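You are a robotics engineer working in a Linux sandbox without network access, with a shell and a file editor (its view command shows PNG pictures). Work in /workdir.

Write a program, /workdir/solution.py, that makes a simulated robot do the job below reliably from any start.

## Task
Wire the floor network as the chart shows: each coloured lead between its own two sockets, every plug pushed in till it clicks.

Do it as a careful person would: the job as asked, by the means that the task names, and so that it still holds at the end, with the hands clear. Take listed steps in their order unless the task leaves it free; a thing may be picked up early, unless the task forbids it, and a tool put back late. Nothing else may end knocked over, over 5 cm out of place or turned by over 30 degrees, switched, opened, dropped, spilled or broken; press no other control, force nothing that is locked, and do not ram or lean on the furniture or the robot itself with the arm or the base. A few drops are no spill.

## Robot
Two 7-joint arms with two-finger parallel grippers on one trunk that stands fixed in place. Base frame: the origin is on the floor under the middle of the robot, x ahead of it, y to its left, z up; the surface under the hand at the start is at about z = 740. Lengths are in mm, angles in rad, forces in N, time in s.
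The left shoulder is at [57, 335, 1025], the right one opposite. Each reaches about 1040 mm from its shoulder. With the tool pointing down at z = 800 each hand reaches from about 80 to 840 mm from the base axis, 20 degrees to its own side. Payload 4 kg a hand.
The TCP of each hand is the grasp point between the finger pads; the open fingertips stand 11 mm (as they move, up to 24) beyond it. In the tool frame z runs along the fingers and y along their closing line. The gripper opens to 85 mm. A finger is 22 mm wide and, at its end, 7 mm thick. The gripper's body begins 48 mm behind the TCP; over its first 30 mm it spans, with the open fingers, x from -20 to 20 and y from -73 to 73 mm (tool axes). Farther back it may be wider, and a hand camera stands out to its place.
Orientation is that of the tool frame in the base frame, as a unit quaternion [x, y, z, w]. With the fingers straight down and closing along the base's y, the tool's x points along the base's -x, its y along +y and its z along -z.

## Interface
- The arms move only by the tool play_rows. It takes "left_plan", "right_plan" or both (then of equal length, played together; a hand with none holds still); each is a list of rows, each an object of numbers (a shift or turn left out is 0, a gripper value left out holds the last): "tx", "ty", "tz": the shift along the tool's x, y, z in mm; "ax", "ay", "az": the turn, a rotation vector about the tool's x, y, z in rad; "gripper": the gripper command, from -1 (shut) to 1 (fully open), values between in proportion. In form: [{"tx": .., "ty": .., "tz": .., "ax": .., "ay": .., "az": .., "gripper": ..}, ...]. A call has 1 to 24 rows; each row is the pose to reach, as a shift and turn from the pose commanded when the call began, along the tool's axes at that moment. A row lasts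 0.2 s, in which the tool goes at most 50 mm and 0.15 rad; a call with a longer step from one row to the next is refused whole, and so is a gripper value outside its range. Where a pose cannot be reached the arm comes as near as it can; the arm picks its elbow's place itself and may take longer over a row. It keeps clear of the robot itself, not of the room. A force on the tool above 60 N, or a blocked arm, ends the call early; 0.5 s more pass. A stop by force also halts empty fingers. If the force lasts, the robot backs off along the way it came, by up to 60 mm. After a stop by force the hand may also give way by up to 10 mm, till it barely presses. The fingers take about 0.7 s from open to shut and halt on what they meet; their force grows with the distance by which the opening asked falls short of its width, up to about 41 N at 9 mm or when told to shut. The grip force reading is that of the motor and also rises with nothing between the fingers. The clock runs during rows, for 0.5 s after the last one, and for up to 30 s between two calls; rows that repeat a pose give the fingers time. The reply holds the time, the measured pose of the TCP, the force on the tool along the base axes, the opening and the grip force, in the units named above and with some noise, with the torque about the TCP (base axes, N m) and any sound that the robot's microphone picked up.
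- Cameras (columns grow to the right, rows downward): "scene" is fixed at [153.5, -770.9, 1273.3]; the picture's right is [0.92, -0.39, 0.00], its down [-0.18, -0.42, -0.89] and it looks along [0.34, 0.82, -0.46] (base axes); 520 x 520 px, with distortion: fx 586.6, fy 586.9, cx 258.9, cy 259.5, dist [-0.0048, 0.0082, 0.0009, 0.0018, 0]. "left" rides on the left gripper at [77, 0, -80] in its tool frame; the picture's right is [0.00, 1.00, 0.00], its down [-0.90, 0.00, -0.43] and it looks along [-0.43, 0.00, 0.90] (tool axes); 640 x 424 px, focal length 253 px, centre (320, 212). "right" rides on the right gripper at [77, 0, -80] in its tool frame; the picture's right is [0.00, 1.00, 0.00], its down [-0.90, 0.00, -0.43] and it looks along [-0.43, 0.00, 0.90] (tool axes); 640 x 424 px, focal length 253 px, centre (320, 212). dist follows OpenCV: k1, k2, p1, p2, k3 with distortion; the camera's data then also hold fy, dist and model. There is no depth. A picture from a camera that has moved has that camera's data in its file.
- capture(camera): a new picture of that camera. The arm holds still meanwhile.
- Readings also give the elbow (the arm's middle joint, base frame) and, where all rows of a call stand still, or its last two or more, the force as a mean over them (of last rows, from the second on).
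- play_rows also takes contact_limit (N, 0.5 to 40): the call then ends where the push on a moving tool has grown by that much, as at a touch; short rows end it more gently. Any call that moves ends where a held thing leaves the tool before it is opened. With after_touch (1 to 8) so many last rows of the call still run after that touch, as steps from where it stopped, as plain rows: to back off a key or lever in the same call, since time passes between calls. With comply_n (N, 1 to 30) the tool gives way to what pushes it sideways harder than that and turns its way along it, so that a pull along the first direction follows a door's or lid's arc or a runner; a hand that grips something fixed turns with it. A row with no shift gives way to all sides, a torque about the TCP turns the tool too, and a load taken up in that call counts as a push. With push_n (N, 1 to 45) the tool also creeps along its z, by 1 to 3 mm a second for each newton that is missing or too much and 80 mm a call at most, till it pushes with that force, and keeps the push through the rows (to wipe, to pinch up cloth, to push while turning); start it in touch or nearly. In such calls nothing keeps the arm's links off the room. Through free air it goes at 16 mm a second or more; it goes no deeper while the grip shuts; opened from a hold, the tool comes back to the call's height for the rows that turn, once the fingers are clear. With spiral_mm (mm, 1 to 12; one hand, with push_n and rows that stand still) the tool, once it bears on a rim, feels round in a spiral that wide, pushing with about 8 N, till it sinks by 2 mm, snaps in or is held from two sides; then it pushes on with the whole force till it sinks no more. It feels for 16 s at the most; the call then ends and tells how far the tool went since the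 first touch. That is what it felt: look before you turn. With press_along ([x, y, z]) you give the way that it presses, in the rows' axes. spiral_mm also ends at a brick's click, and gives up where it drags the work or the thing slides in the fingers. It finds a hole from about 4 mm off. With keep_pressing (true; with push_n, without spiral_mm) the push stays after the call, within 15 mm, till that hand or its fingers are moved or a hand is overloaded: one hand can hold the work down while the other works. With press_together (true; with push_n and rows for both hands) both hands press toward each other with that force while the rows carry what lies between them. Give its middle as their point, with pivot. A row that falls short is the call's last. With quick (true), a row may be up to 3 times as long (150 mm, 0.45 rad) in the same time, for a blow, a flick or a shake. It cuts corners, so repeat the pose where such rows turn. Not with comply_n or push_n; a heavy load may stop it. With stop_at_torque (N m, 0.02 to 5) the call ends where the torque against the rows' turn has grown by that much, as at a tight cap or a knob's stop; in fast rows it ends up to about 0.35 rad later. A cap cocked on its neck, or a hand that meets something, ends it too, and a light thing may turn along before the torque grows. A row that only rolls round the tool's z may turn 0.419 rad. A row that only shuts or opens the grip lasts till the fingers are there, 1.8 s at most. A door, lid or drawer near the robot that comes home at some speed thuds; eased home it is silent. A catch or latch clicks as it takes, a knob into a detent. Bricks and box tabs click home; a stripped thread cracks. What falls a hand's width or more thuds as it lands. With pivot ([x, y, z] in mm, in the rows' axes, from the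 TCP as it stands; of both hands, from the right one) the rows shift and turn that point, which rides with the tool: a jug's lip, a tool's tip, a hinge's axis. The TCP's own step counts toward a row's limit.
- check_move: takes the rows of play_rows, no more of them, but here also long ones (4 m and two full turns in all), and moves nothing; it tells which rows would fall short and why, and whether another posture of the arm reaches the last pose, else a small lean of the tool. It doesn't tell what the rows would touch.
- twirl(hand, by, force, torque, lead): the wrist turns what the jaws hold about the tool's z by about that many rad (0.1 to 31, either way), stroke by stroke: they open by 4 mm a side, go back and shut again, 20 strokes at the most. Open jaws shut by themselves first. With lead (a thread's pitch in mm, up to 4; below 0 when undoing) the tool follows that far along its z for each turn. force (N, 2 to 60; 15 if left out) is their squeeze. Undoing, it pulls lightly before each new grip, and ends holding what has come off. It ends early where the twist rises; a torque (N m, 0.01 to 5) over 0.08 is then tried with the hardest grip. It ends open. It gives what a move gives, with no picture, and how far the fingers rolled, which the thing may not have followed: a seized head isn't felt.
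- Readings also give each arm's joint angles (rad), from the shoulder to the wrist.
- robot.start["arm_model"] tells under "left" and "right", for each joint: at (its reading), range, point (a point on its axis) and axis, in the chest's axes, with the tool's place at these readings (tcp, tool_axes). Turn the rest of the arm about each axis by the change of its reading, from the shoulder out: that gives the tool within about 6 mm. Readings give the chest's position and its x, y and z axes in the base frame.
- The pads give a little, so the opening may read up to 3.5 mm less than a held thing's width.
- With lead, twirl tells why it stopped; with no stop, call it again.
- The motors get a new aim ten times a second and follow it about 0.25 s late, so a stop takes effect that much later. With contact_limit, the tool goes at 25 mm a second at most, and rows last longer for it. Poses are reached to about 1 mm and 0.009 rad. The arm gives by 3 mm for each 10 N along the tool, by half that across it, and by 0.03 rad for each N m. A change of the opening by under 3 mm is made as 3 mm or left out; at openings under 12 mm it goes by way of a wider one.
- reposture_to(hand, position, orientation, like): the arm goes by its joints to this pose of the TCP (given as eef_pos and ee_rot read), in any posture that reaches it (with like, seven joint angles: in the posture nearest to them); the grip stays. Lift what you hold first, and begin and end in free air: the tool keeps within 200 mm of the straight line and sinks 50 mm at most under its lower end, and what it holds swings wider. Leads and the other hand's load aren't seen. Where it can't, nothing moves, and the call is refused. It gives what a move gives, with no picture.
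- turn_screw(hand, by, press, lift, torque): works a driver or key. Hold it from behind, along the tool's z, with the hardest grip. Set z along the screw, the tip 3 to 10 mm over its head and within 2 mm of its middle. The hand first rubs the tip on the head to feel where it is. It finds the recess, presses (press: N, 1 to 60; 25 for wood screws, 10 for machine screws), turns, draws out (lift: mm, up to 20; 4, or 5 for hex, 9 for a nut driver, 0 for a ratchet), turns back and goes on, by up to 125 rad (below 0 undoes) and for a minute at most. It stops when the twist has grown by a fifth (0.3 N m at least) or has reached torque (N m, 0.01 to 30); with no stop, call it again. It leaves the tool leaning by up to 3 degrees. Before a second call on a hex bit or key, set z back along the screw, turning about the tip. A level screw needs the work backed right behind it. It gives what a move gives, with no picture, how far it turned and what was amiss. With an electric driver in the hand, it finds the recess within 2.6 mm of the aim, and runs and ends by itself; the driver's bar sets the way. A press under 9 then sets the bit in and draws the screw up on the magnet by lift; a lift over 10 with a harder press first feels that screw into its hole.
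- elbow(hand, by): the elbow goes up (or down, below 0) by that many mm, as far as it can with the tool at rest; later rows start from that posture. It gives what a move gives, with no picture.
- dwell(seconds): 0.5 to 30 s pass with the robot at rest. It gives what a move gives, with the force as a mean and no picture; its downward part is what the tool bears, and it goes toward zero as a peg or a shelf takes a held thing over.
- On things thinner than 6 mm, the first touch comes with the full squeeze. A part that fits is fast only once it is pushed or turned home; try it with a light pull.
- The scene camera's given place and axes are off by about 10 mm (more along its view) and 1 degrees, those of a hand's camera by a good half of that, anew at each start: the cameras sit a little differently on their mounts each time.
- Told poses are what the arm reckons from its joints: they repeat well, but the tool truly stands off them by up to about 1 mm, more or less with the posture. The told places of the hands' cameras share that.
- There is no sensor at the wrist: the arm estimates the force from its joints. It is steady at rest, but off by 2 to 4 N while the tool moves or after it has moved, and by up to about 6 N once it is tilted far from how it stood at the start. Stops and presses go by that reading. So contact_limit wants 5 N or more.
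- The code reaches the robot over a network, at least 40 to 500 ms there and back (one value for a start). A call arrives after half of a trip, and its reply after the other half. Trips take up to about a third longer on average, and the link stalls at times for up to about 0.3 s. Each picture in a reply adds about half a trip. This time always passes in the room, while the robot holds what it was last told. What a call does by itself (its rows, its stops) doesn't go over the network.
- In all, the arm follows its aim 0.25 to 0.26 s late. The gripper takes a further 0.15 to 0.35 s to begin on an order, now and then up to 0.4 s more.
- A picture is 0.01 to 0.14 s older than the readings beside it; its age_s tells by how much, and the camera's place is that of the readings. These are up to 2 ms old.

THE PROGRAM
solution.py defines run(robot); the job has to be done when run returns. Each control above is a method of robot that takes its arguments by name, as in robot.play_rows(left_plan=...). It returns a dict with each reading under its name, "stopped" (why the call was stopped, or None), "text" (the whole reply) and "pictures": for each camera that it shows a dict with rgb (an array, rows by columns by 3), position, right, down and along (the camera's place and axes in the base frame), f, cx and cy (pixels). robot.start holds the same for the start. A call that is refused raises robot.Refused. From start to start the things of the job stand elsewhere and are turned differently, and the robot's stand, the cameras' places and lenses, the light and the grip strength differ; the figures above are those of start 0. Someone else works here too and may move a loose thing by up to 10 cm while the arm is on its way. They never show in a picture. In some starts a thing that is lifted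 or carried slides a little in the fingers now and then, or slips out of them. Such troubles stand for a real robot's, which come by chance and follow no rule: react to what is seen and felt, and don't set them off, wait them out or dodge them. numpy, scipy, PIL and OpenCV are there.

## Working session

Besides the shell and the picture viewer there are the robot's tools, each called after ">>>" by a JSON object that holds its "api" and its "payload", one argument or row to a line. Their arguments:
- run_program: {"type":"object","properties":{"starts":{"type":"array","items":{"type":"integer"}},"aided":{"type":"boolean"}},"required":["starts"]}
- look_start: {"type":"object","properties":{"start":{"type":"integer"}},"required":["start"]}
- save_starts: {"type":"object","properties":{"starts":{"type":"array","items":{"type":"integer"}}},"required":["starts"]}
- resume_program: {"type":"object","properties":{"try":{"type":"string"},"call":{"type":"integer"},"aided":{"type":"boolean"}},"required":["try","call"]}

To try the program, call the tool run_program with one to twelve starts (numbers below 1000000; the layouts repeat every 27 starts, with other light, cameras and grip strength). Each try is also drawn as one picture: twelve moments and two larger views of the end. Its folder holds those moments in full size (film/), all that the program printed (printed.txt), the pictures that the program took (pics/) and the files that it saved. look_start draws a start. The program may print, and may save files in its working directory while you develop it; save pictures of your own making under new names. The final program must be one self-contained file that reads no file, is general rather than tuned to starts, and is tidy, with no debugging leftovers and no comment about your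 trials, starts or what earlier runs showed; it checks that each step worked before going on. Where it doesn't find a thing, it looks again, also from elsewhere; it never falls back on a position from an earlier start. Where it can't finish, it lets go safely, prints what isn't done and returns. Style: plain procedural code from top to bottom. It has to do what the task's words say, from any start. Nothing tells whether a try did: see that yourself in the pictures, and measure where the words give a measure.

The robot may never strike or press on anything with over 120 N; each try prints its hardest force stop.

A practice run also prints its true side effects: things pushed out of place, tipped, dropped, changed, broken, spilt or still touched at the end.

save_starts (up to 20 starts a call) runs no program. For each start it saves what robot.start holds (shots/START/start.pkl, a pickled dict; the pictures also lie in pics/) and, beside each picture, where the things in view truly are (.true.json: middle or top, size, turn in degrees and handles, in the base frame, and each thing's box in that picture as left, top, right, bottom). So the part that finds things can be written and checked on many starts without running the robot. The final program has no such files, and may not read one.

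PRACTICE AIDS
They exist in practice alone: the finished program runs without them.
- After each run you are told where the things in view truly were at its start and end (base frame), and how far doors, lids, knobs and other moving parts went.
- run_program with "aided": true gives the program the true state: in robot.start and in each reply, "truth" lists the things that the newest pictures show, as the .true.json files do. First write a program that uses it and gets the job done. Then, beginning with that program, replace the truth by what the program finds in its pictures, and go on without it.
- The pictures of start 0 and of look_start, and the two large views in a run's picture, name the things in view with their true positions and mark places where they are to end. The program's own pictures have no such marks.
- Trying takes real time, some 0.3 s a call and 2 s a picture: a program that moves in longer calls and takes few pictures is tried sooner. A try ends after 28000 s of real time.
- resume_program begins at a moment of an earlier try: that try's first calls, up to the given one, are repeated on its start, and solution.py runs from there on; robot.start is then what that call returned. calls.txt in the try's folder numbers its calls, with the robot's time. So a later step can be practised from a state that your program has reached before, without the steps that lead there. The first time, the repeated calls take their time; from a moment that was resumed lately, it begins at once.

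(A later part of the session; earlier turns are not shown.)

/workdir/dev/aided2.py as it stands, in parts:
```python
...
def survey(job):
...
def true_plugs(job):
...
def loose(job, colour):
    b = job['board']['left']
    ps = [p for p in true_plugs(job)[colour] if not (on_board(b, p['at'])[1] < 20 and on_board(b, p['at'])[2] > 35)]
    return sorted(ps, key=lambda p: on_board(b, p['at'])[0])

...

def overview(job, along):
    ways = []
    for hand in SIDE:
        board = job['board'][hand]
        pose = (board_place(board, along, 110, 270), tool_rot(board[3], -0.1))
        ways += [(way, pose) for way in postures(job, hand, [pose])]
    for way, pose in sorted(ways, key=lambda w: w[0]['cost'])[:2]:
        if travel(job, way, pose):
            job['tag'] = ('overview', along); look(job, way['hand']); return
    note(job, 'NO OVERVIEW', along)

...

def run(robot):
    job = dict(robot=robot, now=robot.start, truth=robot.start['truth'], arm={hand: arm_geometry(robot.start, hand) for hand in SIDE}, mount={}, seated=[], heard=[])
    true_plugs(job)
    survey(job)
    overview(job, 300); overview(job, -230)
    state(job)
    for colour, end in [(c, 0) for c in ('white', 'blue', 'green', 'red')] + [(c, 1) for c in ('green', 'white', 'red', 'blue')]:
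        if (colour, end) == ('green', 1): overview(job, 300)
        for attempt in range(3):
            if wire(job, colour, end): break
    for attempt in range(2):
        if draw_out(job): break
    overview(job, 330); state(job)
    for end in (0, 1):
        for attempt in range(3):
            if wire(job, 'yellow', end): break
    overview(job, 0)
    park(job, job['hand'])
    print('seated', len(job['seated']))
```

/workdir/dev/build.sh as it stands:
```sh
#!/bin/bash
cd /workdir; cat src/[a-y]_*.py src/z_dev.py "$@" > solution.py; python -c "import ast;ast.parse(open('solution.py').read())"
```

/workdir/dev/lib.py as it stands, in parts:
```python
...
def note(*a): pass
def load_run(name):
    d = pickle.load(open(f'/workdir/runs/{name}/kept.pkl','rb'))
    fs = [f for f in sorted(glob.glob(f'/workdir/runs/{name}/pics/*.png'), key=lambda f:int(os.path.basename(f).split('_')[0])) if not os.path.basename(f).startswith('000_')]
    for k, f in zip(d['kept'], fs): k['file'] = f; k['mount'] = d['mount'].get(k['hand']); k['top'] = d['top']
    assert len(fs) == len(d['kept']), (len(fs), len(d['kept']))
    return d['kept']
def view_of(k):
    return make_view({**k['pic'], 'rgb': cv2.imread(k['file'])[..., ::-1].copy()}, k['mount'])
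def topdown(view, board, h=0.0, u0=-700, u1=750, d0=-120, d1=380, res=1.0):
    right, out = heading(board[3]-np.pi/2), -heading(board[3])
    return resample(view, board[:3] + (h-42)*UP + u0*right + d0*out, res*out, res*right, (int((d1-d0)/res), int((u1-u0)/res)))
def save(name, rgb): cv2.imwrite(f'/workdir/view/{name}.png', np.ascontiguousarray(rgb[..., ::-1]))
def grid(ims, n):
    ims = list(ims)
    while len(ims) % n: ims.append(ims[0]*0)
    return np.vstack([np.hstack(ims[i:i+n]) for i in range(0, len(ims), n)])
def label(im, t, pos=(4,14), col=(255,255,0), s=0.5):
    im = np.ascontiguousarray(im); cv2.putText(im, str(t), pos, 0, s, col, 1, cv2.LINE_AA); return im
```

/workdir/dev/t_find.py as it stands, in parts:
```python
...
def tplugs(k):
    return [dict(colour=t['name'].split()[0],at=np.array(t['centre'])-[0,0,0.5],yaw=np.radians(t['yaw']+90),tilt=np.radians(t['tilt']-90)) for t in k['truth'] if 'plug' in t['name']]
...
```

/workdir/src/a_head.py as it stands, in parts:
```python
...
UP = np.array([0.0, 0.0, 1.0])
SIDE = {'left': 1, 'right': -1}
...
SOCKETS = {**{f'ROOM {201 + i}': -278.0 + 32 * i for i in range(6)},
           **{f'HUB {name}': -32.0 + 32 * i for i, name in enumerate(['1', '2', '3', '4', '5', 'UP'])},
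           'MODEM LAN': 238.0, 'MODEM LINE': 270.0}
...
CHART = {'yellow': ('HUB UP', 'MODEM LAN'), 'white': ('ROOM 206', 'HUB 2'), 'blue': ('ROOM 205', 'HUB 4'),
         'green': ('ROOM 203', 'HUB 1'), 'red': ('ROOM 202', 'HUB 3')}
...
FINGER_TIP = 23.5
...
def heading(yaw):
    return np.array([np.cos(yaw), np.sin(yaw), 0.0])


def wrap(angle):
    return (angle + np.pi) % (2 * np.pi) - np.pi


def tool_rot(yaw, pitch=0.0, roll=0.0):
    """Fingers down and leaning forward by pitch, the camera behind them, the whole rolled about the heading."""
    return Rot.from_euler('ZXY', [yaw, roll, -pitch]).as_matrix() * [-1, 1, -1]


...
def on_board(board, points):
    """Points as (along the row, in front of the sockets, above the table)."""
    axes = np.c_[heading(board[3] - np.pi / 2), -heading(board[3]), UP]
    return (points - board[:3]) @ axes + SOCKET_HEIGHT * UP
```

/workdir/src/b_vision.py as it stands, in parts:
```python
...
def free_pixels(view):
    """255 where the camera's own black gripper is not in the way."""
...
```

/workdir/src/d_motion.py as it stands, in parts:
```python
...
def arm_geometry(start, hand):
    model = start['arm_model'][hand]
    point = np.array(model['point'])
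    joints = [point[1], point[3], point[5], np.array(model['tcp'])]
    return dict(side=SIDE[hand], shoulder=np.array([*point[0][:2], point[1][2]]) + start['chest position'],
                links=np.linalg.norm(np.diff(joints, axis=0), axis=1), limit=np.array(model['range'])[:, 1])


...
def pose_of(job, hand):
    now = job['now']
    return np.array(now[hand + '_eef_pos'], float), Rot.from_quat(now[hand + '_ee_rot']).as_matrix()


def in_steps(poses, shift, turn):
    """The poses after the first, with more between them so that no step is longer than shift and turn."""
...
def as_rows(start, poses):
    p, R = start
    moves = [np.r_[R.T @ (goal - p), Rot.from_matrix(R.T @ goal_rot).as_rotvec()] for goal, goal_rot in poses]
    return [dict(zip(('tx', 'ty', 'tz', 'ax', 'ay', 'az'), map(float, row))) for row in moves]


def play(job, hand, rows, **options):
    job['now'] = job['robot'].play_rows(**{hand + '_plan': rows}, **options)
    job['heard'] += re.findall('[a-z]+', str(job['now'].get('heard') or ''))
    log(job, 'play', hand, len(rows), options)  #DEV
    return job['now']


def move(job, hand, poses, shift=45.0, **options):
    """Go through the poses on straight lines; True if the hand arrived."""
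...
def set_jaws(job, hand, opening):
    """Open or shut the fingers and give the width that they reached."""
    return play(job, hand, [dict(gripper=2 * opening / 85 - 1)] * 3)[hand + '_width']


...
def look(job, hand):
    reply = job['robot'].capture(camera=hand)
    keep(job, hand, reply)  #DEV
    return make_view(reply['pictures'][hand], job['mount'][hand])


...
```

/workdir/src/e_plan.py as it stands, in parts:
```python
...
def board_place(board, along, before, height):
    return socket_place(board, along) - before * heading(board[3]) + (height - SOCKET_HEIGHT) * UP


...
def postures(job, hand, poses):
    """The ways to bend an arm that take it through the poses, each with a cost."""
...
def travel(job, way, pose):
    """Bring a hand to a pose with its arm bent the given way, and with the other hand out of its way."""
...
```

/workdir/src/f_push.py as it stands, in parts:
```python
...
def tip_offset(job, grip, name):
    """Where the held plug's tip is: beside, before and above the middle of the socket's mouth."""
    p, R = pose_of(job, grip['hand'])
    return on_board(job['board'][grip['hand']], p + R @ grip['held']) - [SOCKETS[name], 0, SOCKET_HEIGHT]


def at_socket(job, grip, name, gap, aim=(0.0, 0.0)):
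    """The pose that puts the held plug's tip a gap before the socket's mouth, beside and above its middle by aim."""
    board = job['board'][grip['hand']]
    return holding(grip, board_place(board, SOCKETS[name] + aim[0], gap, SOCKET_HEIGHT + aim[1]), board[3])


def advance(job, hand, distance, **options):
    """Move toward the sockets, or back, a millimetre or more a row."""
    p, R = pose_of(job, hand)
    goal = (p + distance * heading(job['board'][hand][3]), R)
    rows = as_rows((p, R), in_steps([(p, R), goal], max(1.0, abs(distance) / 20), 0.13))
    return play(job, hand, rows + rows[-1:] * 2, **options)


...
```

```bash
cd /workdir/dev && cat > t_m.py <<'E'
from lib import *
from t_find import tplugs
for s in range(12):
    K=load_run(f'012_start{s}')
    out=[]
    for i,k in enumerate(K):
        if k['tag'][0]=='after':
            c,e=k['tag'][1:3]; b=(k['board']['left']+k['board']['right'])/2; al=SOCKETS[CHART[c][e]]
            ps=[on_board(b,t['at'])-[al,0,42] for t in tplugs(k) if t['colour']==c]
            p=min(ps,key=np.linalg.norm)
            out.append(f"{c[0]}{e}{'*' if K[i-1]['tag'][0]=='nosnap' else ''} {p[1]:.1f}")
    print(s,' '.join(out))
E
python t_m.py; cd ..; awk -F'[][]' '$2>=180 && $2<=222' runs/012_start10/moves.txt | sed -E "s/q \[[^]]*\]//" | cut -c1-250;  grep -h "commanded" runs/012_start0/moves.txt | head -2 | cut -c100-500
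```

```text
0 w0 11.6 b0 12.3 g0 12.6 r0 12.3 g1 11.9 w1 12.3 r1* 16.7 b1 12.0 y1 12.8
1 w0 12.0 b0 12.2 g0 11.6 r0 11.9 g1* 17.1 w1 11.8 r1 12.6 b1 13.4 y0 11.9 y1 11.8
2 w0* 17.7 b0 14.3 g0 14.4 r0 13.9 g1 14.0 w1 13.6 r1 13.9 b1 13.4 y0* 18.1 y1 12.6
3 w0 12.6 b0 12.0 g0 11.8 r0 12.2 g1 11.9 w1* 16.5 r1 12.1 b1 13.6 y0* 15.9 y1 11.9
4 w0 11.4 b0 11.6 g0 11.1 r0 11.3 g1 12.0 w1* 23.1 r1 12.5 b1 12.3 y0* 16.9 y1 13.0
5 w0 11.7 b0* 18.2 g0 13.0 r0 12.5 g1 12.0 r1 12.2 b1 11.6 y0* 14.9 y1 10.8
6 w0 11.5 b0 11.5 g0 11.5 r0 10.5 g1 11.8 w1 11.8 r1 11.8 b1 11.8 y0* 16.8
7 w0 13.5 g0 13.4 r0 12.8 g1 13.3 w1 12.9 r1 12.7 b1 12.4 y1 12.5
8 w0 12.6 b0 12.6 g0 12.5 r0 12.6 g1 12.0 w1 12.1 r1 12.0 y0* 18.2 y1 12.3
9 w0 11.8 b0 11.5 g0 11.6 r0 12.3 g1 11.5 w1 11.8 r1 12.1 b1* 15.6 y0 12.1 y1 12.1
10 w0 11.5 b0 11.8 g0* 15.1 g1* 23.3 w1 12.3 r1 12.0 b1 11.9 y0* 16.8 y1 12.1
11 w0 12.9 b0 12.4 g0 12.2 r0 12.6 g1* 12.1 w1 12.7 r1 12.3 b1 12.9 y0 12.1 y1 12.5
[180] play left 22 {} [503.3, 352.2, 803.9] F [0.1, -0.6, -0.8] w 14.8  None None []
[182] play left 4 {} [516.3, 354.8, 804.1] F [0.7, 0.4, -0.4] w 14.4  None None []
[185] play left 12 {'contact_limit': 6} [525.4, 356.7, 804.5] F [-0.2, 0.6, 0.3] w 14.4  None None []
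[190] play left 16 {'contact_limit': 35} [532.6, 357.3, 803.9] F [-11.9, -3.2, 3.4] w 14.4  None None []
[192] play left 7 {'contact_limit': 15} [532.7, 357.4, 804.1] F [-17.3, -4.6, 5.4] w 14.4  None None []
[194] play left 5 {} [532.7, 357.4, 804.0] F [-14.1, -3.4, 4.1] w 14.4  None None []
[196] play left 3 {} [532.7, 357.4, 804.0] F [0.2, -0.8, 0.9] w 20.3  None None []
[197] play left 2 {} [537.9, 358.4, 804.0] F [-3.5, -0.2, -1.4] w 19.9  None None []
[199] play left 4 {} [534.7, 357.5, 804.7] F [-1.5, -0.6, -1.1] w 20.3  None None []
[201] play left 3 {} [534.5, 357.4, 804.5] F [-1.7, -0.7, -1.0] w 14.4  None None []
[204] play left 7 {'contact_limit': 35} [534.6, 357.5, 804.7] F [-9.4, -1.6, 1.5] w 14.4  None None []
[206] play left 7 {'contact_limit': 15} [534.9, 357.5, 804.9] F [-17.6, -1.8, 4.6] w 14.4  None None []
[208] play left 5 {} [534.8, 357.5, 804.8] F [-11.8, -1.1, 2.4] w 14.4  None None []
[210] play left 3 {} [534.8, 357.5, 804.8] F [-1.5, -0.6, -1.0] w 20.3  None None []
[212] play left 2 {} [538.5, 357.7, 803.8] F [-3.3, -1.2, 0.5] w 20.3  None None []
[213] play left 3 {} [536.3, 357.8, 803.9] F [1.7, 0.9, 0.0] w 20.3  None None []
[215] play left 3 {} [536.1, 357.6, 803.8] F [1.5, 0.8, 0.1] w 14.4  None None []
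[217] play left 6 {'contact_limit': 35} [536.3, 357.6, 804.0] F [-4.2, 0.1, 2.1] w 14.4  None None []
[219] play left 7 {'contact_limit': 15} [536.4, 357.6, 804.1] F [-12.2, -1.0, 4.7] w 14.4  None None []
[221] play left 5 {} [536.4, 357.6, 804.0] F [-7.7, -0.9, 3.2] w 14.4  None None []
0.8, -0.8, 2.1, 1.4, 0.5, 1.8] stopped in row 10 (left hand): the force on the tool changed by as much as was asked; the commanded pose now lies on the row's line, as far along as the tool got None []
 [-0.6, 0.8, -0.8, 2.0, 1.4, 0.6, 1.9] stopped in row 4 (left hand): it sank and bears again, or is held from two sides; the commanded pose is now the measured one None ['the left tool went since the first touch: [7.2, 0.0, 1.4]']
```

```bash
cd /workdir && python - <<'E'
s=open('src/f_push.py').read()
head=s[:s.index("def advance(")]
open('src/f_push.py','w').write(head+'''def press(job, grip, force, roll=0.0, pitch=0.0, **options):
    """Push the held plug toward the sockets with a force, rolling and tipping it about its tip meanwhile."""
    hand = grip['hand']
    inward = pose_of(job, hand)[1].T @ heading(job['board'][hand][3])
    turn = roll * inward + [0.0, pitch, 0.0]
    rows = [dict(zip(('ax', 'ay', 'az'), map(float, part * turn))) for part in np.minimum(np.arange(1, 9) / 5, 1)]
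    if turn.any():
        options['pivot'] = grip['held'].tolist()
    play(job, hand, rows, push_n=force, press_along=inward.tolist(), **options)


def enter(job, grip, name, spiral):
    """Bring the plug's nose into the mouth, feeling for it if it meets the rim. True if it is in."""
    hand = grip['hand']
    move(job, hand, [at_socket(job, grip, name, 3.5)], shift=6)
    rows = as_rows(pose_of(job, hand), [at_socket(job, grip, name, gap) for gap in np.arange(3.0, -6.0, -1.0)])
    play(job, hand, rows + rows[-1:], contact_limit=7)
    note(job, 'entered', tip_offset(job, grip, name), 'F', job['now'][hand + '_force'])  #DEV
    if tip_offset(job, grip, name)[1] < -2.5:
        return True
    press(job, grip, 8, spiral_mm=spiral)
    beside, gap, above = tip_offset(job, grip, name)
    note(job, 'spiral', tip_offset(job, grip, name), 'F', job['now'][hand + '_force'])  #DEV
    if gap > -3.0:
        return False
    if 'snap' not in job['heard']:
        move(job, hand, [at_socket(job, grip, name, gap, (beside, above))], shift=2)
    return True
''')
open('dev/mkres.py','w').write('''import sys,os
sys.path.insert(0,'/workdir/dev')
from lib import *
run,colour,end,main=sys.argv[1],sys.argv[2],int(sys.argv[3]),sys.argv[4]
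K=load_run(run)
k=[k for k in K if k['tag'][0]=='standoff' and k['tag'][1:3]==(colour,end)][-1]
g=k['tag'][3]
open('/workdir/dev/_case.py','w').write(f"\\nCASE=dict(colour='{colour}',name='{CHART[colour][end]}',hand='{k['hand']}',pitch={g['pitch']},held=np.array({g['held'].tolist()}),board=np.array({k['board'][k['hand']].tolist()}))\\n")
os.system(f'/workdir/dev/build.sh dev/_case.py {main}')
print(run,'call',int(os.path.basename(k['file']).split('_')[0]))
''')
open('dev/x2.py','w').write('''
def run(robot):
    hand=CASE['hand']; board=CASE['board']; name=CASE['name']; grip=CASE
    job = dict(robot=robot, now=robot.dwell(seconds=0.5), mount={}, seated=[], heard=[], board={hand: board})
    def rep(tag):
        r=job['now']; p,R=pose_of(job,hand)
        q=min([t for t in r['truth'] if t['name']==CASE['colour']+' plug'],key=lambda t:np.linalg.norm(t['centre']-p)) if r.get('truth') else None
        e=Rot.from_matrix(R*[-1,1,-1]).as_euler('ZXY'); A=Rot.from_euler('z',board[3]).as_matrix()
        F=np.array(r[hand+'_force']); T=np.array(r[hand+'_torque'])-np.cross(R@grip['held']/1000,F)
        print(f"{r['time_s']:.0f}",tag,np.round(tip_offset(job,grip,name),1),'ypr',np.round([e[0]-board[3],-e[2],e[1]],2),'F',np.round(F@A),'T',np.round(T@A,2),q and (np.round(on_board(board,np.array(q['centre']))[1]),q['tilt']),r[hand+'_width'],r.get('heard') or '',(r['stopped'] or '')[27:50])
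    rep('start')
    enter(job,grip,name,4); rep('in')
    last=np.zeros(2)
    for turn in np.array([(0,0),(0.12,0),(-0.12,0),(0,0.15),(0,-0.15),(0,0)]):
        press(job,grip,26,*(turn-last)); last=turn; rep(str(turn))
        if 'snap' not in job['heard'] and tip_offset(job,grip,name)[1]<-8.5:
            press(job,grip,40); rep('40')
        if 'snap' in job['heard']: break
    press(job,grip,3); rep('ease')
    set_jaws(job,hand,23); rep('open')
''')
E
python dev/mkres.py 012_start4 white 1 dev/x2.py
```

```text
012_start4 call 207
```

```bash
cd /workdir && cat > dev/mkres.py <<'E'
import sys,os
sys.path.insert(0,'/workdir/dev')
from lib import *
main=sys.argv[1]; out='\nCASES=[\n'
for spec in sys.argv[2:]:
    run,colour,end=spec.split(':'); end=int(end)
    K=load_run(run)
    k=[k for k in K if k['tag'][0]=='standoff' and k['tag'][1:3]==(colour,end)][-1]
    g=k['tag'][3]
    out+=f"dict(colour='{colour}',name='{CHART[colour][end]}',hand='{k['hand']}',pitch={g['pitch']},held=np.array({g['held'].tolist()}),board=np.array({k['board'][k['hand']].tolist()}),at={list(k['reading'][k['hand']+'_eef_pos'])}),\n"
    print(run,'call',int(os.path.basename(k['file']).split('_')[0]))
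open('/workdir/dev/_case.py','w').write(out+']\n')
os.system(f'/workdir/dev/build.sh dev/_case.py {main}')
E
sed -i "s/^    hand=CASE\['hand'\]/    CASE=min(CASES,key=lambda c:np.linalg.norm(np.array(c['at'])-robot.start[c['hand']+'_eef_pos']))\n    hand=CASE['hand']/" dev/x2.py
python dev/mkres.py dev/x2.py 012_start4:white:1 012_start10:green:1 012_start0:red:1 012_start5:blue:0 012_start2:white:0 012_start2:yellow:0
```

```text
012_start4 call 207
012_start10 call 168
012_start0 call 244
012_start5 call 80
012_start2 call 75
012_start2 call 340
```

>>> {"api": "resume_program", "payload": {
  "try": "012_start4",
  "call": 207,
  "aided": true
}}

```text
start 4: the program ran to its end; ended at 383 s after 17 calls; force stops 0; side effects: net green lead b is still touched; picture: runs/013_start4/film.png
truly, at the start (base frame, mm): red lead middle [461.0, 251.0, 743.0]; red plug middle [481.0, 518.0, 747.0], turned -4.0 degrees; red plug middle [444.0, -16.0, 747.0], turned 179.0 degrees; green lead middle [556.0, -139.0, 743.0]; green plug middle [485.0, 118.0, 747.0], turned 9.0 degrees; green plug middle [651.0, -389.0, 747.0], turned -159.0 degrees; yellow lead middle [586.0, -59.0, 743.0]; yellow plug middle [556.0, 206.0, 747.0], turned 3.0 degrees; yellow plug middle [600.0, -323.0, 747.0], turned 170.0 degrees; blue lead middle [581.0, 138.0, 744.0]; blue plug middle [573.0, 405.0, 747.0], turned 0.0 degrees; blue plug middle [578.0, -129.0, 747.0], turned 174.0 degrees; white lead middle [678.0, -66.0, 743.0]; white plug middle [616.0, 194.0, 747.0], turned 13.0 degrees; white plug middle [740.0, -326.0, 747.0], turned -166.0 degrees; wiring chart middle [853.0, 234.0, 862.0], turned -82.0 degrees
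truly, at the end (base frame, mm): red lead middle [513.0, 165.0, 755.0]; red plug middle [631.0, 300.0, 782.0], turned -81.0 degrees; red plug middle [651.0, 48.0, 747.0], turned -87.0 degrees; green lead middle [520.0, 142.0, 758.0]; green plug middle [636.0, 268.0, 782.0], turned -81.0 degrees; green plug middle [661.0, 90.0, 782.0], turned -83.0 degrees; yellow lead middle [501.0, 20.0, 746.0]; yellow plug middle [547.0, 271.0, 747.0], turned -27.0 degrees; yellow plug middle [569.0, -228.0, 747.0], turned -152.0 degrees; blue lead middle [500.0, 62.0, 751.0]; blue plug middle [645.0, 205.0, 782.0], turned -82.0 degrees; blue plug middle [574.0, -144.0, 747.0], turned -131.0 degrees; white lead middle [528.0, 49.0, 750.0]; white plug middle [650.0, 173.0, 782.0], turned -81.0 degrees; white plug middle [667.0, -19.0, 747.0], turned -71.0 degrees; wiring chart middle [853.0, 234.0, 862.0], turned -82.0 degrees
348 start [31.4 -8.4 -5.9] ypr [ 0.    0.34 -0.  ] F [ 1. -0.  1.] T [-0.06  0.34  0.09] (np.float64(23.0), 90) 20.3  
353 in [ 0.5 -5.5 -0.8] ypr [-0.    0.35  0.  ] F [ 2. -1. -0.] T [0.12 0.21 0.12] (np.float64(23.0), 90) 20.3  
356 [0. 0.] [ -1.3 -16.8  -1.1] ypr [-0.    0.32 -0.01] F [-26.  -6.   8.] T [ 0.02 -0.05  0.14] (np.float64(23.0), 90) 17.2  
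358 40 [ -1.4 -16.8  -1.4] ypr [-0.    0.3  -0.01] F [-40.  -8.  13.] T [0.08 0.11 0.15] (np.float64(23.0), 90) 17.2  
360 [0.12 0.  ] [ -2.4 -16.9  -2.7] ypr [-0.    0.32  0.08] F [ 1.  0. -0.] T [-0.11  0.23  0.11] (np.float64(23.0), 90) 20.0  d): the held thing left
362 40 [ -1.8 -16.7  -3.4] ypr [-0.    0.27  0.07] F [-38.  -6.  10.] T [-0.   -0.05 -0.04] (np.float64(23.0), 90) 18.7  
363 [-0.12  0.  ] [ -1.9 -16.7  -4.2] ypr [-0.    0.27  0.02] F [-2. -1.  2.] T [0.01 0.19 0.28] (np.float64(23.0), 90) 19.5  d): the held thing left
366 40 [ -2.4 -16.4  -5.3] ypr [-0.    0.22  0.01] F [-37.  -6.  12.] T [ 0.19 -0.06  0.17] (np.float64(23.0), 90) 20.8  
368 [0.   0.15] [ -4.6 -15.2  -6.3] ypr [-0.    0.09  0.13] F [-26.  -5.   5.] T [-0.15 -0.34  0.03] (np.float64(23.0), 90) 20.0  
370 40 [ -3.4 -14.5  -7.5] ypr [-0.    0.04  0.11] F [-34.   2.   9.] T [-0.51 -0.14 -0.44] (np.float64(23.0), 90) 19.5  
373 [ 0.   -0.15] [ -2.9 -17.4  -2.3] ypr [-0.01  0.4   0.13] F [-40. -12.  20.] T [-0.01  0.39  0.42] (np.float64(23.0), 90) 18.7  
376 40 [ -2.9 -17.4  -2.3] ypr [-0.01  0.4   0.13] F [-42. -13.  20.] T [0.04 0.36 0.46] (np.float64(23.0), 90) 18.7  
378 [0. 0.] [ -2.9 -16.5  -5. ] ypr [-0.    0.26  0.13] F [-24.  -7.  11.] T [-0.14  0.16  0.04] (np.float64(23.0), 90) 17.7  
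380 40 [ -2.6 -16.4  -5.7] ypr [-0.    0.22  0.12] F [-38.  -6.  16.] T [ 0.13  0.28 -0.09] (np.float64(23.0), 90) 17.9  
382 ease [ -3.7 -16.7  -5.4] ypr [-0.    0.27  0.14] F [1. 0. 0.] T [-0.14  0.34  0.01] (np.float64(23.0), 90) 16.1  d): the held thing left
383 open [ -3.5 -16.7  -5. ] ypr [-0.    0.27  0.14] F [ 2. -2.  1.] T [0.01 0.39 0.11] (np.float64(23.0), 90) 22.9
```

>>> {"api": "resume_program", "payload": {
  "try": "012_start5",
  "call": 80,
  "aided": true
}}

```text
start 5: the program ran to its end; ended at 196 s after 18 calls; force stops 0; side effects: net white lead a is still touched; picture: runs/014_start5/film.png
truly, at the start (base frame, mm): red lead middle [313.0, 116.0, 743.0]; red plug middle [283.0, 382.0, 747.0], turned 6.0 degrees; red plug middle [342.0, -150.0, 747.0], turned -174.0 degrees; green lead middle [373.0, -128.0, 743.0]; green plug middle [363.0, 139.0, 747.0], turned 2.0 degrees; green plug middle [383.0, -395.0, 747.0], turned -178.0 degrees; yellow lead middle [438.0, -50.0, 745.0]; yellow plug middle [378.0, 210.0, 747.0], turned 13.0 degrees; yellow plug middle [496.0, -310.0, 747.0], turned -165.0 degrees; blue lead middle [405.0, 84.0, 744.0]; blue plug middle [327.0, 340.0, 747.0], turned 16.0 degrees; blue plug middle [479.0, -173.0, 747.0], turned -164.0 degrees; white lead middle [547.0, 171.0, 743.0]; white plug middle [524.0, 437.0, 747.0], turned 5.0 degrees; white plug middle [570.0, -96.0, 747.0], turned -175.0 degrees; separator leaflet middle [814.0, -182.0, 873.0], turned 97.0 degrees
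truly, at the end (base frame, mm): red lead middle [313.0, 116.0, 743.0]; red plug middle [283.0, 382.0, 747.0], turned 6.0 degrees; red plug middle [342.0, -150.0, 747.0], turned -174.0 degrees; green lead middle [373.0, -128.0, 743.0]; green plug middle [363.0, 139.0, 747.0], turned 2.0 degrees; green plug middle [383.0, -395.0, 747.0], turned -178.0 degrees; yellow lead middle [433.0, -58.0, 745.0]; yellow plug middle [394.0, 202.0, 747.0], turned -2.0 degrees; yellow plug middle [498.0, -316.0, 747.0], turned -167.0 degrees; blue lead middle [427.0, 65.0, 752.0]; blue plug middle [542.0, 221.0, 781.0], turned -83.0 degrees; blue plug middle [482.0, -177.0, 747.0], turned -158.0 degrees; white lead middle [467.0, 24.0, 750.0]; white plug middle [551.0, 189.0, 782.0], turned -81.0 degrees; white plug middle [590.0, -183.0, 747.0], turned -137.0 degrees; wiring chart middle [771.0, 242.0, 862.0], turned -87.0 degrees
158 start [  0.2 -14.3   1.1] ypr [-0.    0.34 -0.  ] F [-2. -1.  0.] T [ 0.31 -0.21  0.1 ] (np.float64(18.0), 93) 20.5  
163 in [ 0.1 -4.3 -0.5] ypr [ 0.    0.34 -0.  ] F [-3. -0.  0.] T [-0.05 -0.25 -0.01] (np.float64(18.0), 93) 20.5  
166 [0. 0.] [  0.5 -17.6  -0.4] ypr [0.   0.32 0.  ] F [-26.   2.  11.] T [-0.05  0.16  0.17] (np.float64(18.0), 93) 20.7  
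168 40 [  0.6 -17.5  -0.9] ypr [0.  0.3 0. ] F [-40.   5.  16.] T [ 0.07  0.07 -0.08] (np.float64(18.0), 93) 20.7  
171 [0.12 0.  ] [ -0.4 -17.4  -1.3] ypr [0.01 0.32 0.11] F [-26.   6.   8.] T [-0.46  0.07 -0.17] (np.float64(18.0), 93) 17.2  
173 40 [ -0.2 -17.2  -2.2] ypr [0.01 0.29 0.12] F [-36.   5.  16.] T [-0.27  0.27 -0.31] (np.float64(18.0), 93) 17.2  
175 [-0.12  0.  ] [  0.4 -16.9  -3.3] ypr [ 0.    0.3  -0.03] F [-4.  1.  1.] T [-0.06 -0.36 -0.07] (np.float64(18.0), 92) 20.0  ): the held thing left 
177 40 [  1.2 -17.3  -3.4] ypr [ 0.    0.27 -0.03] F [-40.   5.  13.] T [-0.11 -0.12 -0.04] (np.float64(18.0), 92) 20.0  
180 [0.   0.15] [  0.8 -16.4  -7.2] ypr [-0.01  0.13  0.09] F [-26.   2.  -1.] T [-0.38 -0.31  0.04] (np.float64(18.0), 92) 20.0  
182 40 [  0.6 -16.3  -8.1] ypr [0.   0.08 0.09] F [-35.   8.   6.] T [-0.2  -0.16 -0.4 ] (np.float64(18.0), 92) 19.1  
185 [ 0.   -0.15] [  1.6 -17.6  -2.9] ypr [0.   0.42 0.08] F [-41.   3.  20.] T [-0.14  0.48  0.3 ] (np.float64(18.0), 92) 20.0  
187 40 [  1.5 -17.6  -2.9] ypr [0.   0.42 0.08] F [-41.   3.  17.] T [-0.02  0.44  0.35] (np.float64(18.0), 92) 20.5  
190 [0. 0.] [  1.4 -17.1  -5.3] ypr [-0.01  0.29  0.09] F [-25.   2.   4.] T [-0.03 -0.3   0.2 ] (np.float64(18.0), 92) 19.6  
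192 40 [  0.9 -17.   -6. ] ypr [0.   0.25 0.09] F [-37.   4.  13.] T [ 0.14 -0.02 -0.11] (np.float64(18.0), 92) 19.6  
194 ease [  1.  -17.2  -4.3] ypr [-0.01  0.31  0.09] F [-3.  0.  1.] T [-0.07 -0.14 -0.12] (np.float64(18.0), 92) 19.6  
196 open [ -0.2 -17.2  -4.2] ypr [-0.    0.31  0.09] F [-2.  3.  2.] T [-0.07 -0.16 -0.13] (np.float64(18.0), 92) 22.3
```

>>> {"api": "resume_program", "payload": {
  "try": "012_start2",
  "call": 75,
  "aided": true
}}

```text
start 2: the program ran to its end; ended at 202 s after 18 calls; force stops 0; side effects: none; picture: runs/015_start2/film.png
truly, at the start (base frame, mm): red lead middle [500.0, 353.0, 744.0]; red plug middle [446.0, 613.0, 747.0], turned 6.0 degrees; red plug middle [607.0, 111.0, 747.0], turned -148.0 degrees; green lead middle [504.0, 164.0, 743.0]; green plug middle [436.0, 423.0, 747.0], turned 13.0 degrees; green plug middle [559.0, -97.0, 747.0], turned -176.0 degrees; yellow lead middle [514.0, 109.0, 744.0]; yellow plug middle [527.0, 375.0, 747.0], turned 1.0 degrees; yellow plug middle [518.0, -157.0, 747.0], turned -169.0 degrees; blue lead middle [592.0, 139.0, 743.0]; blue plug middle [556.0, 405.0, 747.0], turned 8.0 degrees; blue plug middle [628.0, -126.0, 747.0], turned -172.0 degrees; white lead middle [643.0, 194.0, 743.0]; white plug middle [621.0, 460.0, 747.0], turned 5.0 degrees; white plug middle [664.0, -73.0, 747.0], turned -175.0 degrees
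truly, at the end (base frame, mm): red lead middle [500.0, 353.0, 744.0]; red plug middle [446.0, 613.0, 747.0], turned 6.0 degrees; red plug middle [605.0, 110.0, 747.0], turned -148.0 degrees; green lead middle [504.0, 164.0, 743.0]; green plug middle [436.0, 423.0, 747.0], turned 13.0 degrees; green plug middle [559.0, -97.0, 747.0], turned -176.0 degrees; yellow lead middle [514.0, 109.0, 744.0]; yellow plug middle [527.0, 375.0, 747.0], turned 1.0 degrees; yellow plug middle [518.0, -157.0, 747.0], turned -169.0 degrees; blue lead middle [591.0, 139.0, 743.0]; blue plug middle [556.0, 404.0, 747.0], turned 7.0 degrees; blue plug middle [628.0, -126.0, 747.0], turned -172.0 degrees; white lead middle [621.0, 160.0, 743.0]; white plug middle [605.0, 425.0, 747.0], turned -3.0 degrees; white plug middle [675.0, -102.0, 747.0], turned -168.0 degrees; wiring chart middle [904.0, 416.0, 862.0], turned -78.0 degrees
167 start [ -1.7 -16.3   8.2] ypr [0.   0.35 0.01] F [-11.  -0.   4.] T [ 0.16 -0.41  0.07] (np.float64(16.0), 89) 0.0  
172 in [-0.2 -5.7 -0. ] ypr [0.01 0.35 0.  ] F [-1. -1. -0.] T [-0.02 -0.3   0.18] (np.float64(21.0), 99) 0.0  
174 [0. 0.] [ -0.1 -16.1  -0.2] ypr [0.01 0.33 0.01] F [-26.   2.   9.] T [-0.04 -0.28  0.08] (np.float64(23.0), 110) 0.0  
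176 40 [ -0.1 -16.   -0.4] ypr [0.   0.31 0.01] F [-41.   3.  14.] T [-0.12 -0.39  0.01] (np.float64(23.0), 110) 0.0  
178 [0.12 0.  ] [ -0.9 -16.1  -0.6] ypr [0.01 0.32 0.12] F [-26.   4.   9.] T [-0.23 -0.09 -0.05] (np.float64(23.0), 110) 0.0  
180 40 [ -1.  -16.   -0.9] ypr [0.01 0.31 0.13] F [-41.   5.  14.] T [-0.42 -0.26 -0.16] (np.float64(23.0), 110) 0.0  
182 [-0.12  0.  ] [  1.6 -16.   -1.2] ypr [-0.    0.33 -0.12] F [-27.   1.  10.] T [-0.03 -0.32  0.2 ] (np.float64(23.0), 110) 0.0  
185 40 [  1.6 -15.9  -1.3] ypr [-0.    0.31 -0.12] F [-40.   3.  14.] T [-0.   -0.34  0.21] (np.float64(23.0), 110) 0.0  
187 [0.   0.15] [  0.8 -14.6  -4.1] ypr [-0.01  0.17 -0.  ] F [-25.   1.   3.] T [-0.1  -0.5  -0.05] (np.float64(23.0), 110) 0.0  
189 40 [  0.8 -14.2  -4.4] ypr [-0.01  0.14  0.  ] F [-39.   2.   7.] T [-0.27 -0.6  -0.  ] (np.float64(23.0), 110) 0.0  
191 [ 0.   -0.15] [  1.2 -17.4   1.2] ypr [-0.01  0.48 -0.  ] F [-34.   1.  14.] T [ 0.33 -0.14  0.29] (np.float64(24.0), 114) 0.0  
193 40 [  1.2 -17.4   1.1] ypr [-0.01  0.47 -0.  ] F [-40.   1.  16.] T [ 0.3  -0.14  0.27] (np.float64(59.0), 90) 0.0  
196 [0. 0.] [  1.2 -16.2  -1.8] ypr [-0.01  0.32  0.01] F [-25.  -1.   7.] T [ 0.06 -0.37  0.17] (np.float64(59.0), 90) 0.0  
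198 40 [  1.2 -16.   -2.2] ypr [-0.01  0.3   0.01] F [-41.   3.  12.] T [-0.16 -0.46  0.06] (np.float64(59.0), 90) 0.0  
200 ease [  1.  -16.2  -1.6] ypr [-0.01  0.34  0.  ] F [-3. -4. -2.] T [ 0.2  -0.32  0.29] (np.float64(59.0), 90) 0.0  
202 open [  0.5 -16.1  -1.5] ypr [-0.01  0.34 -0.  ] F [-3. -3.  0.] T [ 0.11 -0.28  0.24] (np.float64(59.0), 90) 22.8
```

```bash
cd /workdir/dev && cat > t_m.py <<'E'
from lib import *
ims=[]
for s,c,e in ((5,'white',1),(8,'blue',1),(7,'blue',0),(2,'white',0),(0,'yellow',0),(9,'green',1)):
    K=load_run(f'012_start{s}')
    i=[i for i,k in enumerate(K) if k['tag'][0]=='grasped' and k['tag'][1:3]==(c,e)][0]
    g=K[i]['tag'][3]
    ims+=[label(view_of(K[j])['rgb'][40:340,110:530],f"{s} {K[j]['tag'][:3]} p{g['pitch']} r{g['roll']} w{K[j]['reading'][K[j]['hand']+'_width']}") for j in (i-2,i-1,i)]
save('a',grid(ims,3))
E
python t_m.py; cd ..; grep -h -B1 -A1 "grasped" runs/012_start5/log.txt | grep -A2 -B2 False | head -8 | cut -c1-150; sed -n 75,84p runs/012_start5/calls.txt
```

```text
75 145.2 s play_rows
76 147.0 s play_rows
77 149.9 s play_rows
78 152.1 s play_rows
79 153.9 s play_rows
80 156.2 s play_rows
81 157.4 s play_rows
82 158.8 s play_rows
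83 160.6 s play_rows
84 162.4 s play_rows
```

View /workdir/view/a.png

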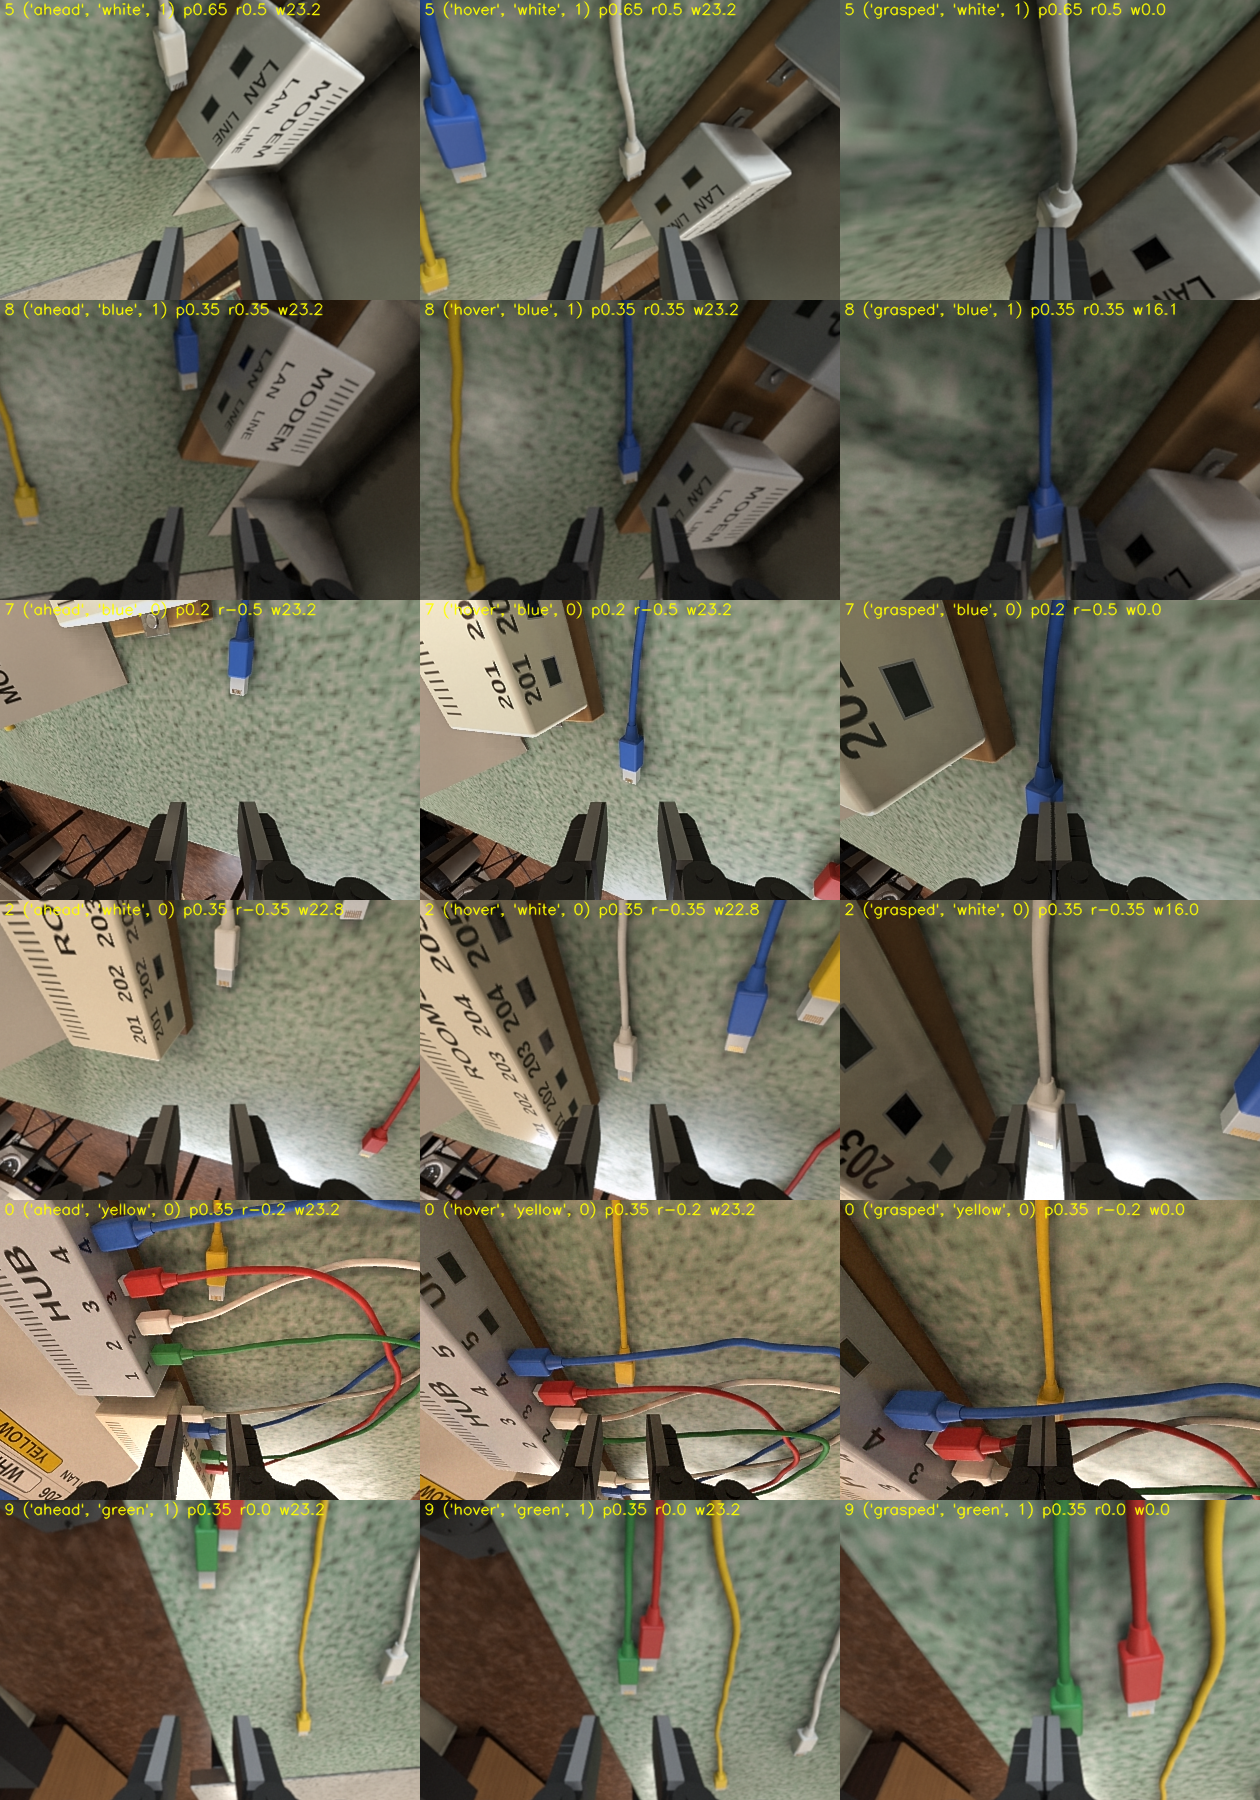

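```bash
cd /workdir && python - <<'E'
a=open('dev/aided2.py').read()
head=a[:a.index("def overview(job")]
open('dev/common.py','w').write(head)
open('dev/x3.py','w').write(head+'''
def run(robot):
    job = dict(robot=robot, now=robot.start, truth=robot.start['truth'], arm={hand: arm_geometry(robot.start, hand) for hand in SIDE}, mount={}, seated=[], heard=[])
    true_plugs(job); survey(job)
    hand='left'; b=job['board'][hand]; R=tool_rot(b[3],0.0)
    def where(c):
        p=loose(job,c)[0]; return p, (np.round(on_board(b,p['at'])), round(np.degrees(wrap(p['yaw']-b[3]))))
    cs=sorted(CHART,key=lambda c:-where(c)[1][0][1])
    for c,back,force,du,dd in ((cs[0],0,0,0,-50),(cs[1],0,3,0,-50),(cs[2],0,6,60,0),(cs[3],60,3,0,50),(cs[3],60,4,60,0),(cs[4],0,3,0,60)):
        p,w0=where(c); at=p['at']-back*heading(p['yaw'])
        u,d,h=on_board(b,at); d=max(d,23)
        tip=lambda u,d,h:(board_place(b,u,d,h)+FINGER_TIP*UP,R)
        ways=sorted(postures(job,hand,[tip(u,d,60),tip(u,d,0),tip(u+du,d+dd,0)]),key=lambda w:w['cost'])
        if not ways or not travel(job,ways[0],tip(u,d,100)): print('no way',c); continue
        move(job,hand,[tip(u,d,22)])
        F0=np.array(job['now'][hand+'_force'])
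        move(job,hand,[tip(u,d,-1)],shift=1.5,contact_limit=5)
        P=pose_of(job,hand); h1=on_board(b,P[0])[2]-FINGER_TIP; F1=job['now'][hand+'_force']-F0
        goal=(P[0]+board_place(b,du,dd,0)-board_place(b,0,0,0),P[1])
        rows=as_rows(P,in_steps([P,goal],5,1))
        play(job,hand,rows+rows[-1:],**({'push_n':force} if force else {}))
        h2=on_board(b,pose_of(job,hand)[0])[2]-FINGER_TIP; F2=job['now'][hand+'_force']-F0
        move(job,hand,[tip(u+du,d+dd,100)]); job['tag']='x'; look(job,hand)
        print(c,back,force,(du,dd),'h',round(h1,1),round(h2,1),F1.round(),F2.round(),w0,where(c)[1])
''')
E
dev/build.sh dev/x3.py
```

```text
(no output)
```

>>> {"api": "run_program", "payload": {
  "starts": [2,11],
  "aided": true
}}

```text
start 2: the program ran to its end; ended at 133 s after 69 calls; force stops 0; side effects: none; picture: runs/016_start2/film.png
truly, at the start (base frame, mm): red lead middle [500.0, 353.0, 744.0]; red plug middle [446.0, 613.0, 747.0], turned 6.0 degrees; red plug middle [607.0, 111.0, 747.0], turned -148.0 degrees; green lead middle [504.0, 164.0, 743.0]; green plug middle [436.0, 423.0, 747.0], turned 13.0 degrees; green plug middle [559.0, -97.0, 747.0], turned -176.0 degrees; yellow lead middle [514.0, 109.0, 744.0]; yellow plug middle [527.0, 375.0, 747.0], turned 1.0 degrees; yellow plug middle [518.0, -157.0, 747.0], turned -169.0 degrees; blue lead middle [592.0, 139.0, 743.0]; blue plug middle [556.0, 405.0, 747.0], turned 8.0 degrees; blue plug middle [628.0, -126.0, 747.0], turned -172.0 degrees; white lead middle [643.0, 194.0, 743.0]; white plug middle [621.0, 460.0, 747.0], turned 5.0 degrees; white plug middle [664.0, -73.0, 747.0], turned -175.0 degrees
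truly, at the end (base frame, mm): red lead middle [504.0, 337.0, 744.0]; red plug middle [465.0, 599.0, 747.0], turned 1.0 degrees; red plug middle [610.0, 97.0, 747.0], turned -145.0 degrees; green lead middle [505.0, 164.0, 743.0]; green plug middle [437.0, 423.0, 747.0], turned 13.0 degrees; green plug middle [559.0, -97.0, 747.0], turned -176.0 degrees; yellow lead middle [509.0, 84.0, 744.0]; yellow plug middle [495.0, 349.0, 747.0], turned 14.0 degrees; yellow plug middle [516.0, -182.0, 747.0], turned -172.0 degrees; blue lead middle [584.0, 82.0, 743.0]; blue plug middle [516.0, 339.0, 747.0], turned 14.0 degrees; blue plug middle [638.0, -180.0, 747.0], turned -166.0 degrees; white lead middle [638.0, 193.0, 743.0]; white plug middle [594.0, 457.0, 747.0], turned 13.0 degrees; white plug middle [664.0, -73.0, 747.0], turned -175.0 degrees; wiring chart middle [904.0, 416.0, 862.0], turned -78.0 degrees
green 0 0 (0, -50) h 14.1 13.8 [ 1. -0.  1.] [-1. -1. -0.] (array([-241.,  225.,    7.]), 93) (array([-241.,  224.,    7.]), 93)
red 0 3 (0, -50) h 14.0 11.3 [ 0. -1.  0.] [-0. -0.  1.] (array([-427.,  183.,    7.]), 86) (array([-425.,  163.,    7.]), 79)
yellow 0 6 (60, 0) h 14.1 6.5 [-1.  1.  1.] [-1.  2.  2.] (array([-178.,  144.,    7.]), 81) (array([-154.,  142.,    7.]), 77)
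blue 60 3 (0, 50) h 5.1 4.8 [0. 1. 2.] [2. 2. 3.] (array([-203.,  110.,    7.]), 88) (array([-202.,  157.,    7.]), 87)
blue 60 4 (60, 0) h 5.1 4.9 [-1. -0.  2.] [-1.  0.  5.] (array([-202.,  157.,    7.]), 87) (array([-145.,  161.,    7.]), 94)
white 0 3 (0, 60) h 14.3 12.3 [-0.  1.  1.] [1. 2. 1.] (array([-246.,   37.,    7.]), 85) (array([-248.,   64.,    7.]), 93)

start 11: the program ran to its end; ended at 104 s after 67 calls; force stops 0; side effects: none; picture: runs/016_start11/film.png
truly, at the start (base frame, mm): red lead middle [523.0, 262.0, 743.0]; red plug middle [484.0, 526.0, 747.0], turned 8.0 degrees; red plug middle [563.0, -3.0, 747.0], turned -171.0 degrees; green lead middle [455.0, 36.0, 743.0]; green plug middle [419.0, 301.0, 747.0], turned 8.0 degrees; green plug middle [491.0, -229.0, 747.0], turned -172.0 degrees; yellow lead middle [526.0, -49.0, 743.0]; yellow plug middle [473.0, 213.0, 747.0], turned 11.0 degrees; yellow plug middle [578.0, -311.0, 747.0], turned -169.0 degrees; blue lead middle [567.0, 165.0, 743.0]; blue plug middle [526.0, 429.0, 747.0], turned 5.0 degrees; blue plug middle [626.0, -96.0, 747.0], turned -163.0 degrees; white lead middle [608.0, 22.0, 743.0]; white plug middle [604.0, 290.0, 747.0], turned 1.0 degrees; white plug middle [611.0, -246.0, 747.0], turned -179.0 degrees
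truly, at the end (base frame, mm): red lead middle [527.0, 195.0, 743.0]; red plug middle [460.0, 451.0, 747.0], turned 2.0 degrees; red plug middle [575.0, -63.0, 747.0], turned -180.0 degrees; green lead middle [455.0, 36.0, 743.0]; green plug middle [419.0, 301.0, 747.0], turned 8.0 degrees; green plug middle [491.0, -229.0, 747.0], turned -172.0 degrees; yellow lead middle [529.0, -48.0, 743.0]; yellow plug middle [498.0, 217.0, 747.0], turned 1.0 degrees; yellow plug middle [578.0, -311.0, 747.0], turned -169.0 degrees; blue lead middle [566.0, 121.0, 743.0]; blue plug middle [479.0, 372.0, 747.0], turned 18.0 degrees; blue plug middle [620.0, -140.0, 747.0], turned -173.0 degrees; white lead middle [598.0, 22.0, 743.0]; white plug middle [556.0, 286.0, 747.0], turned 11.0 degrees; white plug middle [611.0, -245.0, 747.0], turned -180.0 degrees; wiring chart middle [869.0, 214.0, 862.0], turned -87.0 degrees
green 0 0 (0, -50) h 13.7 14.1 [-1. -0.  1.] [-1. -2.  0.] (array([-254.,  231.,    6.]), 95) (array([-254.,  231.,    6.]), 95)
yellow 0 3 (0, -50) h 13.7 12.3 [-0. -0.  1.] [-1.  0.  2.] (array([-164.,  182.,    6.]), 98) (array([-165.,  156.,    6.]), 88)
red 0 6 (60, 0) h 13.8 7.5 [0. 1. 4.] [ 0.  1. -1.] (array([-476.,  154.,    6.]), 95) (array([-455.,  151.,    6.]), 94)
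blue 60 3 (0, 50) h 4.9 4.7 [1. 1. 0.] [2. 1. 0.] (array([-377.,  117.,    6.]), 92) (array([-376.,  163.,    6.]), 91)
blue 60 4 (60, 0) h 5.0 4.9 [1. 0. 2.] [1. 2. 3.] (array([-376.,  163.,    6.]), 91) (array([-322.,  167.,    6.]), 105)
white 0 3 (0, 60) h 13.8 13.7 [-0. -1.  1.] [-1. -1.  2.] (array([-234.,   47.,    6.]), 88) (array([-232.,   95.,    6.]), 98)
```

```bash
cd /workdir/dev && cat > t_m.py <<'E'
from lib import *
K=load_run('012_start3')
k=[k for k in K if k['tag'][0]=='overview'][2]; v0=view_of(k); free=free_pixels(v0)
board=np.array([700,0,782,0.0])
def cam(u,d,h,pitch):
    p=board_place(board,u,d,h); R=tool_rot(0,pitch)
    ax=R@np.array([[0,1,0],[-0.9,0,-0.43],[-0.43,0,0.9]]).T
    return dict(rgb=v0['rgb'],free=free,f=253.,c=np.array([320,212.]),p=p+R@[77,0,-80],R=ax)
def cover(vs):
    n=0
    for v in vs:
        print(on_board(board,v['p']),end=' ')
        n=n+topdown(v,board,6,-400,400,-90,320,2.0)[1].astype(int)
    print()
    im=np.dstack([n*80]*3).astype(np.uint8); im[45]=(255,0,0); im[195]=(255,0,0); im[:,50]=im[:,350]=(255,0,0); return im
sets=[[(-65,150,190,0.0),(65,150,190,0.0),(0,30,200,-0.4)],
      [(-70,160,200,0.05),(70,160,200,0.05),(0,20,210,-0.4)],
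      [(-70,150,170,0.05),(70,150,170,0.05),(0,20,190,-0.45)],
      [(-70,140,200,-0.05),(70,140,200,-0.05),(0,40,210,-0.35)]]
a=grid([cover([cam(*x) for x in s]) for s in sets],2)
save('a',np.vstack([a,np.pad(v0['rgb'],((0,0),(0,160),(0,0)))]))
E
python t_m.py
```

```text
[-65. 227. 270.] [ 65. 227. 270.] [ -0.    69.77 303.67] 
[-70.   240.9  276.05] [ 70.   240.9  276.05] [ -0.    59.77 313.67] 
[-70.   230.9  246.05] [ 70.   230.9  246.05] [ -0.    54.54 295.53] 
[-70.   212.91 283.75] [ 70.   212.91 283.75] [ -0.    84.9  311.55] 
```

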